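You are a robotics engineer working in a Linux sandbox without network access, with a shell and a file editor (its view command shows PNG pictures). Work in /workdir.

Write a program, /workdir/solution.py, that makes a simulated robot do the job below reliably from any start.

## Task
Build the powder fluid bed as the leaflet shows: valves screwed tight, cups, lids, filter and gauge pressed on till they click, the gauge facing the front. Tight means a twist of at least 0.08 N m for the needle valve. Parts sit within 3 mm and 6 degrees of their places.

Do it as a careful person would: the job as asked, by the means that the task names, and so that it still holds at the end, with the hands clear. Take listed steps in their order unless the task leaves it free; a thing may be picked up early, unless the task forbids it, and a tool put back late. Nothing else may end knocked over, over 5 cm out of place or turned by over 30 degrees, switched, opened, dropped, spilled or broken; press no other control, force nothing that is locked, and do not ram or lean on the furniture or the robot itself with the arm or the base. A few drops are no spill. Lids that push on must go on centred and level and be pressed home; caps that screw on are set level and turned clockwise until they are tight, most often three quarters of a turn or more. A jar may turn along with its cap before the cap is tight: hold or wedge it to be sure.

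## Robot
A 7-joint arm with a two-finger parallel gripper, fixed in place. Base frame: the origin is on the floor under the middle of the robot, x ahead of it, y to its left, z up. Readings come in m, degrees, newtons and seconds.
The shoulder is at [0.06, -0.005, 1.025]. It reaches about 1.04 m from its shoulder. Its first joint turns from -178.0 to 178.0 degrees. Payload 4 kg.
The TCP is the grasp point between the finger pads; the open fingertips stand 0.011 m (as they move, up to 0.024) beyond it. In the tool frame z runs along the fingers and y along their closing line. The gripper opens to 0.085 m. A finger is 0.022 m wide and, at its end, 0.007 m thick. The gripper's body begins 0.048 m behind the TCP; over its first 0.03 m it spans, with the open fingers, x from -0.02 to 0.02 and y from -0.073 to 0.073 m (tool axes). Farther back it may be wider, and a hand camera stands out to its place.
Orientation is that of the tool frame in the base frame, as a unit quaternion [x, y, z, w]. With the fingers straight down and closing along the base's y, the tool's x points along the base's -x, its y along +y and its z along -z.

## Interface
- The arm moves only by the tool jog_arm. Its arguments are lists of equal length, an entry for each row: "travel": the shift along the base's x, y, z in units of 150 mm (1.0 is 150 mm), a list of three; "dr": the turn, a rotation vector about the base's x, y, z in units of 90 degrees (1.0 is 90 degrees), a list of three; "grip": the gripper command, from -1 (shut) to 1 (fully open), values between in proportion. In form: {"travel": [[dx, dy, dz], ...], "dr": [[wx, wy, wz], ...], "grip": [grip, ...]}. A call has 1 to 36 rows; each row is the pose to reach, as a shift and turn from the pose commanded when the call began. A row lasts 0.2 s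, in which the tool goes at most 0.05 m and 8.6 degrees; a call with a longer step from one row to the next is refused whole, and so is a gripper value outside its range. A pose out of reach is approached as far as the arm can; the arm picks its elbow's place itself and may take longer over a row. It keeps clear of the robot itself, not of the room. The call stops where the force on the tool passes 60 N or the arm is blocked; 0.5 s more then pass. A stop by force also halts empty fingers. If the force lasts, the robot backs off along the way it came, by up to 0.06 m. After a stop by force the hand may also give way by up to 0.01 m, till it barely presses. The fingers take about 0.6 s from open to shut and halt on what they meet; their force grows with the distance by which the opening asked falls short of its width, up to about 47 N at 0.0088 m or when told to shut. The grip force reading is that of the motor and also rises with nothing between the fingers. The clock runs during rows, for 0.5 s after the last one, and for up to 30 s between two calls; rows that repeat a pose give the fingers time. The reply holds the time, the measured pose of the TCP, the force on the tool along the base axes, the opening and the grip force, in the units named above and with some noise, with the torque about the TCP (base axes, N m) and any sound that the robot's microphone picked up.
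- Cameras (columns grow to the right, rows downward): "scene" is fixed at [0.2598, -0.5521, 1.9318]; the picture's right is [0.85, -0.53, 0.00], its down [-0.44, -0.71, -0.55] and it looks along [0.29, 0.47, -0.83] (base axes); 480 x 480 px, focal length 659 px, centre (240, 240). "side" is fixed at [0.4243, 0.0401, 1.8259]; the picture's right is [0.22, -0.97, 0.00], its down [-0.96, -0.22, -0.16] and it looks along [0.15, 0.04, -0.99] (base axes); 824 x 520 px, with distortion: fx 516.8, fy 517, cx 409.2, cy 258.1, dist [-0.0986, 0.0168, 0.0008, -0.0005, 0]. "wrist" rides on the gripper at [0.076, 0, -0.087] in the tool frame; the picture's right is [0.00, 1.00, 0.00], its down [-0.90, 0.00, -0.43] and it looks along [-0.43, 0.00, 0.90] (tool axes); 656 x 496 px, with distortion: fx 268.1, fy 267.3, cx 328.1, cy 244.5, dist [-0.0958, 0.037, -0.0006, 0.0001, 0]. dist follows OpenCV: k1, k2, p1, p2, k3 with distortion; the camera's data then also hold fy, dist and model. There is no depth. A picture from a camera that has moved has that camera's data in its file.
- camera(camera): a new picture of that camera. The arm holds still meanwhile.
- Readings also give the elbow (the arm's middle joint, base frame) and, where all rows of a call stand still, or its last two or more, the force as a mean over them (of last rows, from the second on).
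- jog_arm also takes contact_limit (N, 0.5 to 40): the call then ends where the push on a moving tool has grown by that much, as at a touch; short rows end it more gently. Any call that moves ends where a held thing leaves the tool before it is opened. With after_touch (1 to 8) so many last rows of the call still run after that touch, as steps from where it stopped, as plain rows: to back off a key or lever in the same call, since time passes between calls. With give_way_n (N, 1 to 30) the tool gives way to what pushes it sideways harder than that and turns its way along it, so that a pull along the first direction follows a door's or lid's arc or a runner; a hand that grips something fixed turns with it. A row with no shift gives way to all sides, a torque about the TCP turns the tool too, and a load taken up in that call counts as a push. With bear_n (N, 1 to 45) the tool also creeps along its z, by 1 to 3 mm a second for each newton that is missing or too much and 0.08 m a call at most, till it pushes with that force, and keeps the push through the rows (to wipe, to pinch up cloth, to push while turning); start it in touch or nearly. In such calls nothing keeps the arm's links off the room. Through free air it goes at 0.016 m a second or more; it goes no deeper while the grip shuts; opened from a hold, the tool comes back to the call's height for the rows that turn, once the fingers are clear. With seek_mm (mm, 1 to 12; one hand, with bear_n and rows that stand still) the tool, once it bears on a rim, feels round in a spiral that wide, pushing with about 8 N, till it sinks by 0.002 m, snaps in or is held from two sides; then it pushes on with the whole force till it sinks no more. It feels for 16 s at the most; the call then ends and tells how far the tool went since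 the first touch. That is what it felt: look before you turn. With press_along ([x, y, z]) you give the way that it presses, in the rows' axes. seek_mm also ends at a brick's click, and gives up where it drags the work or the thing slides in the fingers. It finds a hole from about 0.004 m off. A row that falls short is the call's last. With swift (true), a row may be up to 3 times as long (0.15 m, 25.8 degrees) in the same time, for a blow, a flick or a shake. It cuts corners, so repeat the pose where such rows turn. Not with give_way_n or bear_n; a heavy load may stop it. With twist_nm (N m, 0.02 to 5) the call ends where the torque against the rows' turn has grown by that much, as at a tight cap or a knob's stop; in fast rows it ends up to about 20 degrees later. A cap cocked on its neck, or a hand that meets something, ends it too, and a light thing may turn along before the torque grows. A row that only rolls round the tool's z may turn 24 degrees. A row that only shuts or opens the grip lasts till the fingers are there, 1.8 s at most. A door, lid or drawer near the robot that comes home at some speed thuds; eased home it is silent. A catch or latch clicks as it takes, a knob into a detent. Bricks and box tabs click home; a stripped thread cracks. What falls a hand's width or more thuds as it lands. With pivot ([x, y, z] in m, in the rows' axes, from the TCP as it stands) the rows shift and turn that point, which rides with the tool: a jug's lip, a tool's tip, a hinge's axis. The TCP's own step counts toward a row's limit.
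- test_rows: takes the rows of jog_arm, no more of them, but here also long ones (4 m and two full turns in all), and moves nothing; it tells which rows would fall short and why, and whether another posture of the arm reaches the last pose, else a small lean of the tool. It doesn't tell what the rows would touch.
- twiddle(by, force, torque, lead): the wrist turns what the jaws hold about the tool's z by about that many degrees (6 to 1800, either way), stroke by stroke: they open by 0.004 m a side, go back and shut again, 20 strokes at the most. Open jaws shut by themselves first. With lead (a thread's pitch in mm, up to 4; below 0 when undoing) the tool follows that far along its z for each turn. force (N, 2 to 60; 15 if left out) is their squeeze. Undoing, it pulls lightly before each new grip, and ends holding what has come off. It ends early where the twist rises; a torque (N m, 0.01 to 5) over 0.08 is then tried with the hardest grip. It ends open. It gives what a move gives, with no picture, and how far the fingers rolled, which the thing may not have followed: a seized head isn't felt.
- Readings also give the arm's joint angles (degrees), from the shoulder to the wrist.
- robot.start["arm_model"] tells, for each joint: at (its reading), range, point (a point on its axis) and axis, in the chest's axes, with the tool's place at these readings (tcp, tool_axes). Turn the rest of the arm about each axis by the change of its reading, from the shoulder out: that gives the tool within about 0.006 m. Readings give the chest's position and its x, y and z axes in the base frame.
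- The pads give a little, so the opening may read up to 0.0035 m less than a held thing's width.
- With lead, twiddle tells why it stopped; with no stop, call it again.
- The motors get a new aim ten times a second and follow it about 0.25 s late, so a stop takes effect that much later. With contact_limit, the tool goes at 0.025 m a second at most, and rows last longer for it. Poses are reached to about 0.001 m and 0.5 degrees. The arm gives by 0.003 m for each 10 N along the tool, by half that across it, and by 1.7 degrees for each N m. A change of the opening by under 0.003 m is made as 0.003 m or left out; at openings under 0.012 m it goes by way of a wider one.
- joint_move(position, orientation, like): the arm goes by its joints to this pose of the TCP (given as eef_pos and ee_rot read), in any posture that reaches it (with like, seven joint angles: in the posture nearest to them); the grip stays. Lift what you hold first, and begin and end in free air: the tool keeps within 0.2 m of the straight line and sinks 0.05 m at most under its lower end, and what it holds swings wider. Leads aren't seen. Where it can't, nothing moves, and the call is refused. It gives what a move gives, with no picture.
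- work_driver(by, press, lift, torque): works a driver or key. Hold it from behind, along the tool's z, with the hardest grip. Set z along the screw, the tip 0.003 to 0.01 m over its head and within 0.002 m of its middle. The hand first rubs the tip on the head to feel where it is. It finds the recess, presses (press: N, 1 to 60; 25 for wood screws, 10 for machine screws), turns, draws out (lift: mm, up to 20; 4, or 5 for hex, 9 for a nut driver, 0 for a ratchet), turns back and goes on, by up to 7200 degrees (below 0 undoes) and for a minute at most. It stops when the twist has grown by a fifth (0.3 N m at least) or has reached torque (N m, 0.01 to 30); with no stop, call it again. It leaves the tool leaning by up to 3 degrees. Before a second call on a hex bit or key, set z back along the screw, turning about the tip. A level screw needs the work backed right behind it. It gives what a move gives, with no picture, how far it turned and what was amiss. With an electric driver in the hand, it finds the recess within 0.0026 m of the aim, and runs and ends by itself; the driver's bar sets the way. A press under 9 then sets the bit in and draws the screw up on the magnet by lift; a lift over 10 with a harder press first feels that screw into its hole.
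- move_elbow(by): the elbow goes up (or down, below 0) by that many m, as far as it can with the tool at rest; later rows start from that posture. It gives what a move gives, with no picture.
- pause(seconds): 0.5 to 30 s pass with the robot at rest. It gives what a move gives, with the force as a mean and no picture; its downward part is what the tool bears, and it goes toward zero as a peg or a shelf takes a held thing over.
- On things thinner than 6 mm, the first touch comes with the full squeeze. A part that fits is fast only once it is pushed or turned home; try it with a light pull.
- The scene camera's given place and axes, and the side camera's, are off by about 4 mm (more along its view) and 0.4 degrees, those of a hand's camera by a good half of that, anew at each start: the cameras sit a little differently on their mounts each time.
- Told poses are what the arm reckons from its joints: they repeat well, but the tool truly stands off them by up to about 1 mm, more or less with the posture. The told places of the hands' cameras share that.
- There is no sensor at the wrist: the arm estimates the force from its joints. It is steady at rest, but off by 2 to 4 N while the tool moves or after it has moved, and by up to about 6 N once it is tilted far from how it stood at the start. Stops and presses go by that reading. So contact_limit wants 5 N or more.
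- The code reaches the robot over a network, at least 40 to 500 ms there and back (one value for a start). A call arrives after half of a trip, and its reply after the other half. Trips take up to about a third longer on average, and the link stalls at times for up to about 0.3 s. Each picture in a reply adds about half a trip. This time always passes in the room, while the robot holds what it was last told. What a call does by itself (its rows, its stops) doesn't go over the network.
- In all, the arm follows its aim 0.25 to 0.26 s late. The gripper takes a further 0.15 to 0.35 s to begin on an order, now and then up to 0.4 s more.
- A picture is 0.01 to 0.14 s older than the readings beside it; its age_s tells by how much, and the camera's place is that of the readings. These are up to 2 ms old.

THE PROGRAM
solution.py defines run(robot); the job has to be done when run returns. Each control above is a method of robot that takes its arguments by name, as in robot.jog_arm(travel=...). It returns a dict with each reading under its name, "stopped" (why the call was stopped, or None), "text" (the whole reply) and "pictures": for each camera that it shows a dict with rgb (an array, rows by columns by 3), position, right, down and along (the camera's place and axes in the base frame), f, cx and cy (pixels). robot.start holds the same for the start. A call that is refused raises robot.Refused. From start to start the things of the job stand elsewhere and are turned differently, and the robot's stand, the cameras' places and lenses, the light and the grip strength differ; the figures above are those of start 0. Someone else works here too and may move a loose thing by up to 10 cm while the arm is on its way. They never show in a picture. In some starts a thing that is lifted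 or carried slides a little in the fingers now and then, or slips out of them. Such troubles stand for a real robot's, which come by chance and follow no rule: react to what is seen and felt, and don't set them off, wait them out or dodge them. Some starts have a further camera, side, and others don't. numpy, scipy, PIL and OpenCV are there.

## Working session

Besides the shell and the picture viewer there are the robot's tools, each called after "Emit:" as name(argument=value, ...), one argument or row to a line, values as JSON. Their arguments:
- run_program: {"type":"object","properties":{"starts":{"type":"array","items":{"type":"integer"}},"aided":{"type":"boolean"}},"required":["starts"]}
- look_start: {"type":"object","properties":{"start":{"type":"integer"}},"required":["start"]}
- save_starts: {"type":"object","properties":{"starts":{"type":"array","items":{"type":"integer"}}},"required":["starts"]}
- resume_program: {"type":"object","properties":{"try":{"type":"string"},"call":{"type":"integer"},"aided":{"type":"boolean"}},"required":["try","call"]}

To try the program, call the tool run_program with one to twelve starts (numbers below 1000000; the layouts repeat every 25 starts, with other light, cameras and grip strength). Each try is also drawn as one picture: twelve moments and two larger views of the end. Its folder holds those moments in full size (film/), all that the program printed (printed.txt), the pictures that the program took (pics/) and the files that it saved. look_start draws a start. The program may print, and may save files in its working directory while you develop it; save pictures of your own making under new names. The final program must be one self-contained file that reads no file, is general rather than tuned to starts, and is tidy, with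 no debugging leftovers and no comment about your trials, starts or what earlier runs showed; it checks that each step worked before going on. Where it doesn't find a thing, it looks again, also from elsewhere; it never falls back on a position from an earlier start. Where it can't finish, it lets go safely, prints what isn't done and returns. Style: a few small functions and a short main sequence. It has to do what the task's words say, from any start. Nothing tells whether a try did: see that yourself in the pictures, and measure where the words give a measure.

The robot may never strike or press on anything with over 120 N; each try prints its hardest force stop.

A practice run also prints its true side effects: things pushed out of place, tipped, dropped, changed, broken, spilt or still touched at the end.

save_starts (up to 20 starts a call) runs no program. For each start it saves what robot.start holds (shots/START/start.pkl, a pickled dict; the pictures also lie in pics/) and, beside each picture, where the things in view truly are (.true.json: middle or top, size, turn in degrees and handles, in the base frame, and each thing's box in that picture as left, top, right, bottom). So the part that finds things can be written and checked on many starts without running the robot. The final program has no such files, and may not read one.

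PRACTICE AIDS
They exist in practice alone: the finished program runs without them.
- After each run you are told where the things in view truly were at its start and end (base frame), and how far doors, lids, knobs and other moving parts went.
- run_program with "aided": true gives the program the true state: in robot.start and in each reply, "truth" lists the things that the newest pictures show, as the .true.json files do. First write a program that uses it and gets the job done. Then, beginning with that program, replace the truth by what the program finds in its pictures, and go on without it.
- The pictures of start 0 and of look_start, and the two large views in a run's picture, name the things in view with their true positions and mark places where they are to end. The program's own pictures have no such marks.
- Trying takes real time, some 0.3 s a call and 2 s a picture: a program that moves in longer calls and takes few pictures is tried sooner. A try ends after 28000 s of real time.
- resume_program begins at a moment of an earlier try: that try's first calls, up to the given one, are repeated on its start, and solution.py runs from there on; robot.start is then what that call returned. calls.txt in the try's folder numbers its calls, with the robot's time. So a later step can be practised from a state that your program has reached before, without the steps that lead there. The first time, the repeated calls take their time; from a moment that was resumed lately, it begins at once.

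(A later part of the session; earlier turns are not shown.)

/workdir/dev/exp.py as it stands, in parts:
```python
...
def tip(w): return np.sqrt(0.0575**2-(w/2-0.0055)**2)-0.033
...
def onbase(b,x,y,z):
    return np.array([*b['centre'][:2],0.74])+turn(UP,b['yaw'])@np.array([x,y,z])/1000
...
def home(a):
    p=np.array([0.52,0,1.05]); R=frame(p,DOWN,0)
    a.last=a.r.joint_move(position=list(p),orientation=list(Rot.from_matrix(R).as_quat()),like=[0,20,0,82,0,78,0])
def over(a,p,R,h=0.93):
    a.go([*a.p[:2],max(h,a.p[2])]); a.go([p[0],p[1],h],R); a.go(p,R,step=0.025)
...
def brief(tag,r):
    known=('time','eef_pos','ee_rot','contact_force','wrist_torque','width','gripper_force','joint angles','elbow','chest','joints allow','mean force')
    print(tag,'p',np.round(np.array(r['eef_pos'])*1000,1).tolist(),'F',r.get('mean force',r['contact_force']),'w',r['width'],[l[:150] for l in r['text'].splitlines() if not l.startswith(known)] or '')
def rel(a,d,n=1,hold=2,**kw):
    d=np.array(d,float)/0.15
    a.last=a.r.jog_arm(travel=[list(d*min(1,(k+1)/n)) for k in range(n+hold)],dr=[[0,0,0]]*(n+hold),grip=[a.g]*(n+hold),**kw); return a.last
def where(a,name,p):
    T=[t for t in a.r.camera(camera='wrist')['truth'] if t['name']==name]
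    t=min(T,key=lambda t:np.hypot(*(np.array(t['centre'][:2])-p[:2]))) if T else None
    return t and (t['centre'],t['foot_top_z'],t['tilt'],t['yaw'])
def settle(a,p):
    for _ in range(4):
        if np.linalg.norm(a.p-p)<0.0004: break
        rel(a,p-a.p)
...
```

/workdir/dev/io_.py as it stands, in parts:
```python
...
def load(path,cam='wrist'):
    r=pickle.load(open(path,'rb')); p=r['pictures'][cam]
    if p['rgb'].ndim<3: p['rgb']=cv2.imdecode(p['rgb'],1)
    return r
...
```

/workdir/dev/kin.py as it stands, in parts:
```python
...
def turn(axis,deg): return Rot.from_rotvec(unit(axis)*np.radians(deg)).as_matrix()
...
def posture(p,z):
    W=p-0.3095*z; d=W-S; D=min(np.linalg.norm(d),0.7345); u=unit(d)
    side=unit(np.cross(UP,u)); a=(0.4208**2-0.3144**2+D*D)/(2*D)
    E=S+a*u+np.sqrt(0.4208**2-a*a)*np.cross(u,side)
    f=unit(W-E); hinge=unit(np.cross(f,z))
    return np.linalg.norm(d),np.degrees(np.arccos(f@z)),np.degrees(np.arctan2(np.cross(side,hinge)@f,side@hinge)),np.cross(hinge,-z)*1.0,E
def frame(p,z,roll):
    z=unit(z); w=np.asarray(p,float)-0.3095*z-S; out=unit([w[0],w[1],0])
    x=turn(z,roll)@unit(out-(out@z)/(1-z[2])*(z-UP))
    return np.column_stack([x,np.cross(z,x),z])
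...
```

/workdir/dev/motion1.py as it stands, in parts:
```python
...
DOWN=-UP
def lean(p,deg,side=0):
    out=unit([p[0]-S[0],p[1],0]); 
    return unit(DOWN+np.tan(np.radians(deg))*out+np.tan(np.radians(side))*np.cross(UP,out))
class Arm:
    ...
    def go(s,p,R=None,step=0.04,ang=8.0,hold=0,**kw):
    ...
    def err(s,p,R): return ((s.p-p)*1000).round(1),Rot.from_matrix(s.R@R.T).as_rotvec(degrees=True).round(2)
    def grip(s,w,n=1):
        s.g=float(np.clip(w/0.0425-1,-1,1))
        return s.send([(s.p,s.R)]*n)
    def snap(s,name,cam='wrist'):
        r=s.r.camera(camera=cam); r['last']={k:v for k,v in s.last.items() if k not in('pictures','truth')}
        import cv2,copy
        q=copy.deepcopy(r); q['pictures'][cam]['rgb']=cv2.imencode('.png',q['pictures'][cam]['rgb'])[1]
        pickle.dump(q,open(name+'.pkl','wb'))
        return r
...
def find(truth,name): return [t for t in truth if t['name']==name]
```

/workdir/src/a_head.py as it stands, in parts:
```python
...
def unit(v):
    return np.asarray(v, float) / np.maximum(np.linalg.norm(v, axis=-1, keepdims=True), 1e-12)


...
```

View /workdir/v/a.png

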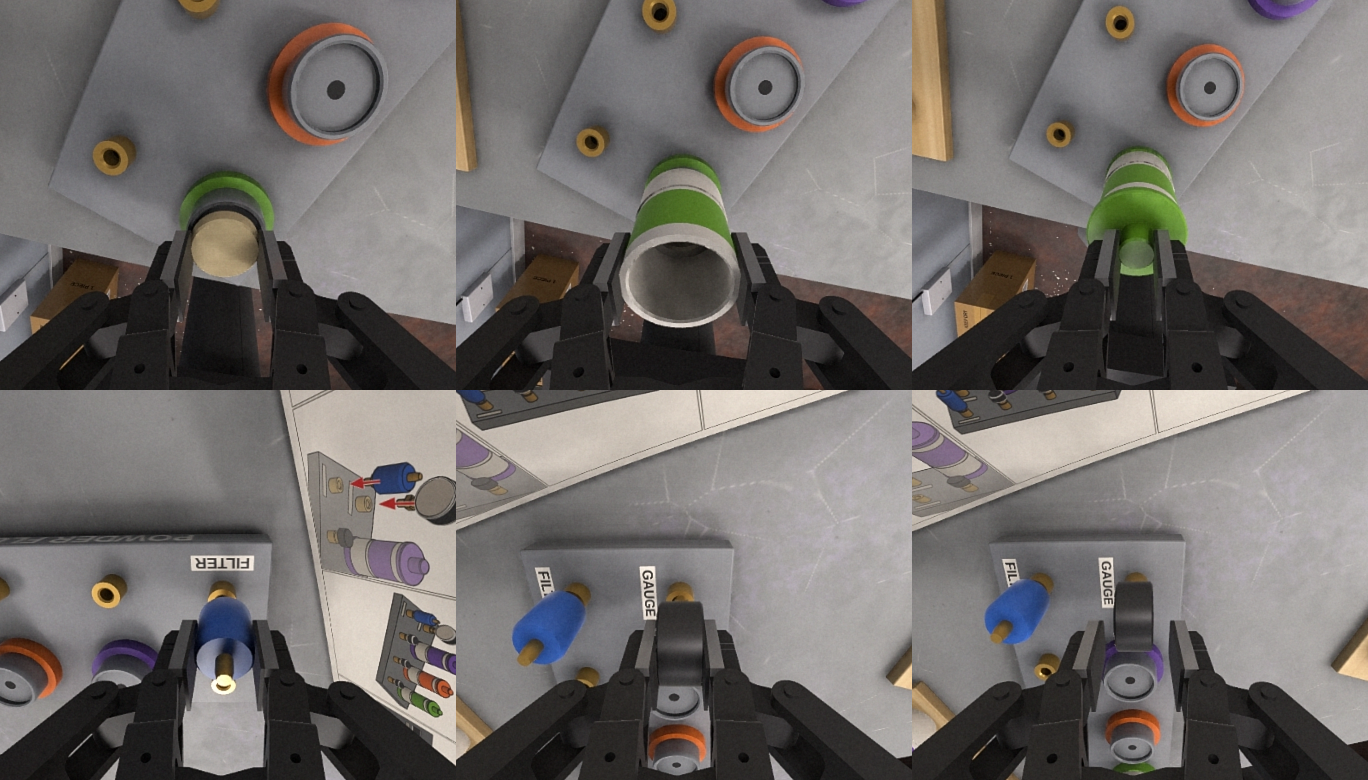

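```bash
cd /workdir; cat >> dev/exp.py <<'E'
def tpick(a,t,width,h,R,deep,room=0.016):
    c=np.array([*t['centre'][:2],t['foot_top_z'][0]+h]); p=c-R[:,2]*(tip(width)-deep)
    a.grip(width+room); over(a,p-0.05*R[:,2],R,0.95); a.go(p,R,step=0.02); settle(a,p); brief('grip '+t['name'],a.grip(0)); print('  ',a.last['joint angles'])
    off=a.p-np.array([*t['centre'][:2],t['foot_top_z'][0]]); return off
def still(a,n=3,**kw):
    t=a.last['time']; r=rel(a,[0,0,0],1,n-1,**kw); brief(f"  still {kw} dt={r['time']-t:.1f}",r); 
    if r['stopped']: print('   ',r['stopped'])
def base(a): print('  base',[(t['centre'],t['yaw']) for t in a.r.camera(camera='wrist')['truth'] if t['name']=='fluid bed base'])
E
cat > solution.py <<'E'
import sys; sys.path.insert(0,'/workdir/dev')
from exp import *
def run(robot):
    a=Arm(robot); T=robot.start['truth']; b=find(T,'fluid bed base')[0]; home(a); D=[0,0,-1]
    c=sorted(find(T,'powder cup'),key=lambda t:t['centre'][0])[0]; p=np.array(c['centre'])
    R=frame(p,lean(p,16),0); off=tpick(a,c,0.0496,0.055,R,0.012,0.02); Q=turn(UP,-30)
    q=onbase(b,30,30,56)+Q@off+[0.002,-0.002,0]; R=Q@R; over(a,q,R,0.97); settle(a,q); brief('over',a.last)
    brief('down',rel(a,[0,0,-0.024],6,0,contact_limit=6))
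    still(a,bear_n=20,seek_mm=4,press_along=D); print(where(a,'powder cup',q)); base(a)
    a.grip(0.066); rel(a,[0,0,0.05],3); a.grip(0.039); R=frame(q,DOWN,0); q=onbase(b,30,30,106+5)+[0,0,tip(0.039)]; a.go(q,R); settle(a,q)
    brief('down',rel(a,[0,0,-0.008],4,0,contact_limit=6))
    still(a,10,bear_n=30,give_way_n=3,press_along=D); still(a,10,bear_n=45,give_way_n=3,press_along=D); rel(a,[0,0,0.05],3);print(where(a,'powder cup',q)); base(a)
    f=find(T,'air filter')[0]; p=np.array(f['centre'])
    z=lean(p,0,-45); y=unit(np.cross(UP,z)); R=np.column_stack([np.cross(y,z),y,z]); R=R if R[2,0]>0 else R@np.diag([-1,-1,1])
    off=tpick(a,f,0.0278,0.042,R,0.010); Q=turn(UP,25)
    q=onbase(b,-130,35,44)+Q@off+[0.003,0.002,0]; R=Q@R; over(a,q,R,0.97); settle(a,q); brief('over',a.last); print(a.last['joint angles']); a.snap('f0')
    brief('down',rel(a,[0,0,-0.02],6,0,contact_limit=6))
    still(a,bear_n=12,seek_mm=4,press_along=D); print(where(a,'air filter',q)); base(a); a.snap('f1')
    a.grip(0.044); rel(a,-0.06*R[:,2],3); print(where(a,'air filter',q)); a.grip(0.012); R=frame(q,DOWN,0); q=onbase(b,-130,35,27+55+5)+[0,0,tip(0.012)]; over(a,q,R,0.92); settle(a,q)
    brief('down',rel(a,[0,0,-0.008],4,0,contact_limit=6))
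    still(a,10,bear_n=20,press_along=D); still(a,10,bear_n=33,press_along=D); still(a,10,bear_n=45,press_along=D); a.snap('f2'); rel(a,[0,0,0.05],3);print(where(a,'air filter',q)); base(a)
    p=np.array([0.58,-0.2,0.93]); a.go(p,frame(p,DOWN,0))
    for out,side,roll in ((45,0,0),(0,0,0),(45,15,0),(45,-15,0),(0,-45,-90),(55,-5,0),(0,50,90),(0,0,0)):
        R=frame(p,lean(p,out,side),roll); t=a.last['time']; r=a.go(p,R); print(out,side,roll,r['joint angles'],a.err(p,R),round(r['time']-t,1),np.round(posture(p,R[:,2])[1:3]),r['contact_force'],'short' in r['text'] or 'reach' in r['text'])
E
```

```text
(no output)
```

Emit:
run_program(
  starts=[18],
  aided=true,
)

```text
start 18: the program ran to its end; ended at 166 s after 82 calls; force stops 0; side effects: none; picture: runs/010_start18/film.png
truly, at the start (base frame, m): fluid bed base middle [0.579, 0.094, 0.765], turned 161.0 degrees; porous disc middle [0.466, 0.439, 0.763], turned 2.0 degrees; porous disc middle [0.467, 0.373, 0.763], turned 2.0 degrees; porous disc middle [0.469, 0.307, 0.763], turned 2.0 degrees; powder cup middle [0.605, 0.316, 0.788], turned -88.0 degrees; cup lid middle [0.562, -0.28, 0.765], turned -126.0 degrees; needle valve middle [0.541, -0.19, 0.772], turned -126.0 degrees; powder cup middle [0.602, 0.436, 0.788], turned -88.0 degrees; cup lid middle [0.523, -0.333, 0.765], turned -126.0 degrees; needle valve middle [0.506, -0.238, 0.772], turned -126.0 degrees; powder cup middle [0.543, 0.375, 0.788], turned -88.0 degrees; cup lid middle [0.601, -0.226, 0.765], turned -126.0 degrees; needle valve middle [0.47, -0.287, 0.772], turned -126.0 degrees; air gauge middle [0.599, -0.362, 0.787], turned -126.0 degrees; air filter middle [0.652, -0.289, 0.788], turned -126.0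 degrees; valve and lid board middle [0.561, -0.278, 0.753], turned -126.0 degrees
truly, at the end (base frame, m): fluid bed base middle [0.578, 0.094, 0.765], turned 161.0 degrees; porous disc middle [0.466, 0.439, 0.763], turned 2.0 degrees; porous disc middle [0.467, 0.373, 0.763], turned 2.0 degrees; porous disc middle [0.469, 0.307, 0.763], turned 2.0 degrees; powder cup middle [0.605, 0.316, 0.788], turned -88.0 degrees; cup lid middle [0.562, -0.28, 0.765], turned -126.0 degrees; needle valve middle [0.541, -0.19, 0.772], turned -126.0 degrees; powder cup middle [0.602, 0.436, 0.788], turned -88.0 degrees; cup lid middle [0.523, -0.333, 0.765], turned -126.0 degrees; needle valve middle [0.506, -0.238, 0.772], turned -126.0 degrees; powder cup middle [0.539, 0.075, 0.81], turned -120.0 degrees; cup lid middle [0.601, -0.226, 0.765], turned -126.0 degrees; needle valve middle [0.47, -0.287, 0.772], turned -126.0 degrees; air gauge middle [0.599, -0.362, 0.787], turned -126.0 degrees; air filter middle [0.688, 0.02, 0.799], turned -102.0 degrees; valve and lid board middle [0.561, -0.278, 0.753], turned -126.0 degrees

[32.6, 71.5, 36.5, 44.5, 8.9, 82.4, -108.1]
down p [693.7, 30.6, 830.1] F [-3.1, 0.5, -1.9] w 0.0276 ["stopped in row 4: the force on the tool changed by as much as was asked; the commanded pose now lies on the row's line, as far along as the tool got"]
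  still {'bear_n': 12, 'seek_mm': 4, 'press_along': [0, 0, -1]} dt=7.2 p [688.4, 31.3, 818.0] F [-3.48, -0.37, 4.81] w 0.0276 ['the tool went since the first touch: [-0.0054, 0.0006, -0.0121]', 'stopped in row 3: it sank and bears again, or is held from two sides; the commanded pose is now the measured one']
    stopped in row 3: it sank and bears again, or is held from two sides; the commanded pose is now the measured one
([0.688, 0.02, 0.8], [0.766, 0.834], 1, -102.0)
  base [([0.578, 0.094, 0.765], 161.0)]
([0.688, 0.02, 0.799], [0.766, 0.833], 0, -102.0)
down p [690.3, 18.7, 845.6] F [-0.7, -1.8, 0.7] w 0.012 
  still {'bear_n': 20, 'press_along': [0, 0, -1]} dt=2.7 p [691.1, 18.9, 846.0] F [-6.11, -1.64, 17.82] w 0.012 
  still {'bear_n': 33, 'press_along': [0, 0, -1]} dt=2.7 p [693.0, 19.0, 846.2] F [-9.61, -1.2, 31.52] w 0.0125 
  still {'bear_n': 45, 'press_along': [0, 0, -1]} dt=2.7 p [694.6, 19.1, 846.1] F [-11.83, -1.69, 43.53] w 0.0127 
([0.688, 0.02, 0.799], [0.766, 0.833], 0, -102.0)
  base [([0.578, 0.094, 0.765], 161.0)]
45 0 0 [-21.7, 23.3, -1.2, 123.7, -5.6, -12.3, 5.2] (array([-0.4,  0.3, -0.4]), array([-0.31, -0.08, -0.55])) 2.1 [ 12. 180.] [1.1, -2.1, 0.2] False
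0 0 0 [-17.9, 38.9, 6.4, 72.1, -4.3, 69.3, 3.5] (array([ 0.2, -1.3,  0.5]), array([0.02, 0.11, 0.17])) 2.2 [69.  0.] [0.8, -0.1, 0.0] False
45 15 0 [-64.2, 33.1, -46.3, 120.9, -28.9, -9.9, 32.2] (array([ 0.2, -0.2, -0.2]), array([0.01, 0.2 , 0.14])) 2.4 [ 20. 119.] [2.8, -2.1, -0.3] False
45 -15 0 [-13.8, 24.6, -2.8, 122.5, -60.4, -21.0, 66.4] (array([-0.3,  1.3, -0.6]), array([ 0.06, -0.16,  0.19])) 1.9 [  20. -119.] [-0.5, -1.9, -0.7] False
0 -45 -90 [21.3, 55.7, 46.0, 69.2, 8.2, 74.3, 99.3] (array([-0.2, -0.5,  0.5]), array([-0.01,  0.07, -0.26])) 6.1 [ 84. -41.] [-3.5, -1.4, -3.5] False
55 -5 0 [-14.1, 26.8, 5.2, 131.9, -6.3, -33.5, 6.4] (array([0.8, 0.5, 0.3]), array([-0.03,  0.05, -0.07])) 4.9 [  34. -171.] [-0.6, -1.4, -1.0] False
0 50 90 [-61.1, 58.3, -38.6, 66.2, -16.5, 76.8, -93.9] (array([-0.6,  0.3, -0.8]), array([0.13, 0.19, 0.19])) 5.4 [87. 45.] [2.1, -1.0, 0.0] False
0 0 0 [-43.4, 46.8, -45.9, 70.7, 32.5, 75.4, -22.3] (array([ 0.1, -0.6,  0.3]), array([ 0.36,  0.05, -0.17])) 4.1 [69.  0.] [-0.5, -1.9, 0.2] False
```

```bash
cd /workdir; cat $(ls -d runs/* | tail -1)/printed.txt | cut -c1-330 | head -24
```

```text
grip powder cup p [540.7, 373.7, 815.6] F [2.09, -1.01, 0.62] w 0.0487 
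   [32.0, 44.6, -9.5, 88.8, 13.0, 31.2, -10.1]
over p [540.2, 73.6, 859.8] F [1.46, -0.53, -0.99] w 0.0487 
down p [539.6, 74.2, 837.9] F [-1.0, 1.1, 1.6] w 0.0487 ["stopped in row 6: the force on the tool changed by as much as was asked; the commanded pose now lies on the row's line, as far along as the tool got"]
  still {'bear_n': 20, 'seek_mm': 4, 'press_along': [0, 0, -1]} dt=17.3 p [537.5, 75.6, 837.3] F [0.12, -1.76, 7.22] w 0.0487 ['the tool went since the first touch: [-0.0018, 0.0012, -0.0005]']
([0.541, 0.075, 0.81], [0.774, 0.847], 1, -121.0)
  base [([0.578, 0.094, 0.765], 161.0)]
down p [541.2, 76.5, 868.6] F [-0.9, 0.5, 5.7] w 0.0389 
  still {'bear_n': 30, 'give_way_n': 3, 'press_along': [0, 0, -1]} dt=2.7 p [541.2, 76.7, 868.5] F [-3.64, -1.07, 27.16] w 0.0379 
  still {'bear_n': 45, 'give_way_n': 3, 'press_along': [0, 0, -1]} dt=2.7 p [541.1, 76.7, 868.5] F [-2.85, -0.72, 43.12] w 0.0379 
([0.539, 0.075, 0.81], [0.774, 0.846], 0, -120.0)
  base [([0.578, 0.094, 0.765], 161.0)]
grip air filter p [656.4, -280.0, 807.3] F [-2.63, -1.6, -4.29] w 0.0276 
   [3.2, 76.8, 39.4, 37.4, 5.1, 82.9, -105.2]
over p [693.5, 30.7, 836.3] F [-1.37, -1.83, -3.46] w 0.0276 
[32.6, 71.5, 36.5, 44.5, 8.9, 82.4, -108.1]
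down p [693.7, 30.6, 830.1] F [-3.1, 0.5, -1.9] w 0.0276 ["stopped in row 4: the force on the tool changed by as much as was asked; the commanded pose now lies on the row's line, as far along as the tool got"]
  still {'bear_n': 12, 'seek_mm': 4, 'press_along': [0, 0, -1]} dt=7.2 p [688.4, 31.3, 818.0] F [-3.48, -0.37, 4.81] w 0.0276 ['the tool went since the first touch: [-0.0054, 0.0006, -0.0121]', 'stopped in row 3: it sank and bears again, or is held from two sides; the commanded pose is now the measured one']
    stopped in row 3: it sank and bears again, or is held from two sides; the commanded pose is now the measured one
([0.688, 0.02, 0.8], [0.766, 0.834], 1, -102.0)
  base [([0.578, 0.094, 0.765], 161.0)]
([0.688, 0.02, 0.799], [0.766, 0.833], 0, -102.0)
down p [690.3, 18.7, 845.6] F [-0.7, -1.8, 0.7] w 0.012 
  still {'bear_n': 20, 'press_along': [0, 0, -1]} dt=2.7 p [691.1, 18.9, 846.0] F [-6.11, -1.64, 17.82] w 0.012 
```

```bash
cd /workdir
python3 - <<'E'
import json,glob,numpy as np
for s in range(25):
    T={}
    for f in glob.glob(f'shots/{s}/pics/*.true.json'):
        t=json.load(open(f)); t=t if isinstance(t,list) else t['things']
        for u in t: T[u['name'],tuple(u['centre'])]=u
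    T=list(T.values()); g=lambda n:[(t['centre'][:2],int(t['yaw'])) for t in T if t['name']==n]
    r=[np.hypot(t['centre'][0]-.06,t['centre'][1]) for t in T if t['size'][0]<.1]
    b=g('fluid bed base'); pr=''
    if b:
        c,y=b[0]; R=np.array([[np.cos(np.radians(y)),-np.sin(np.radians(y))],[np.sin(np.radians(y)),np.cos(np.radians(y))]])
        P=np.array([(-56,-41),(30,-41),(116,-41),(-56,30),(116,30),(-130,-36),(-130,35)])/1000@R.T+c; d=np.hypot(P[:,0]-.06,P[:,1]); pr=f'seat r {d.min():.2f}-{d.max():.2f} valve {d[:3].max():.2f} maxx {P[:,0].max():.2f}'
    print(s,len(T),b,pr,'leaf',g('fluid bed leaflet'),f'parts r {min(r):.2f}-{max(r):.2f}')
E
```

```text
0 15 [([0.671, 0.112], -144)] seat r 0.50-0.75 valve 0.66 maxx 0.80 leaf [] parts r 0.55-0.83
1 16 [([0.696, -0.05], -95)] seat r 0.60-0.69 valve 0.61 maxx 0.74 leaf [] parts r 0.53-0.75
2 16 [([0.632, -0.028], -1)] seat r 0.44-0.69 valve 0.69 maxx 0.75 leaf [] parts r 0.54-0.77
3 16 [([0.678, 0.074], 149)] seat r 0.51-0.75 valve 0.69 maxx 0.81 leaf [] parts r 0.57-0.79
4 16 [([0.62, 0.042], -39)] seat r 0.45-0.67 valve 0.63 maxx 0.73 leaf [] parts r 0.56-0.78
5 16 [([0.568, -0.08], -35)] seat r 0.38-0.63 valve 0.61 maxx 0.68 leaf [] parts r 0.47-0.71
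6 16 [([0.576, 0.034], -165)] seat r 0.40-0.65 valve 0.57 maxx 0.71 leaf [] parts r 0.50-0.69
7 16 [([0.709, 0.054], -87)] seat r 0.61-0.70 valve 0.62 maxx 0.75 leaf [] parts r 0.57-0.81
8 16 [([0.673, 0.083], -93)] seat r 0.57-0.69 valve 0.59 maxx 0.71 leaf [] parts r 0.52-0.77
9 15 [([0.717, 0.058], -5)] seat r 0.53-0.78 valve 0.77 maxx 0.84 leaf [] parts r 0.58-0.84
10 16 [([0.674, 0.042], -167)] seat r 0.49-0.75 valve 0.67 maxx 0.81 leaf [] parts r 0.57-0.80
11 16 [([0.674, 0.134], -12)] seat r 0.50-0.75 valve 0.72 maxx 0.79 leaf [] parts r 0.52-0.81
12 16 [([0.682, 0.006], -89)] seat r 0.58-0.67 valve 0.59 maxx 0.71 leaf [] parts r 0.60-0.79
13 16 [([0.678, 0.004], 10)] seat r 0.48-0.74 valve 0.74 maxx 0.80 leaf [] parts r 0.59-0.78
14 15 [([0.624, -0.132], 174)] seat r 0.46-0.71 valve 0.63 maxx 0.76 leaf [] parts r 0.54-0.76
15 16 [([0.754, -0.02], -97)] seat r 0.65-0.75 valve 0.66 maxx 0.80 leaf [] parts r 0.60-0.79
16 16 [([0.634, 0.142], -77)] seat r 0.55-0.64 valve 0.56 maxx 0.69 leaf [] parts r 0.52-0.84
17 16 [([0.674, 0.056], -89)] seat r 0.57-0.67 valve 0.58 maxx 0.71 leaf [] parts r 0.52-0.78
18 16 [([0.579, 0.094], 161)] seat r 0.41-0.66 valve 0.60 maxx 0.71 leaf [] parts r 0.50-0.70
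19 16 [([0.623, -0.02], 139)] seat r 0.46-0.69 valve 0.63 maxx 0.74 leaf [] parts r 0.54-0.94
20 16 [([0.617, 0.004], -154)] seat r 0.43-0.69 valve 0.59 maxx 0.75 leaf [] parts r 0.53-0.72
21 16 [([0.565, -0.028], 137)] seat r 0.40-0.63 valve 0.58 maxx 0.68 leaf [] parts r 0.52-0.70
22 16 [([0.627, -0.002], -46)] seat r 0.46-0.67 valve 0.63 maxx 0.73 leaf [] parts r 0.53-0.72
23 16 [([0.698, 0.032], -90)] seat r 0.60-0.69 valve 0.60 maxx 0.73 leaf [] parts r 0.58-0.76
24 15 [([0.673, 0.015], -159)] seat r 0.49-0.75 valve 0.65 maxx 0.81 leaf [] parts r 0.60-0.80
```

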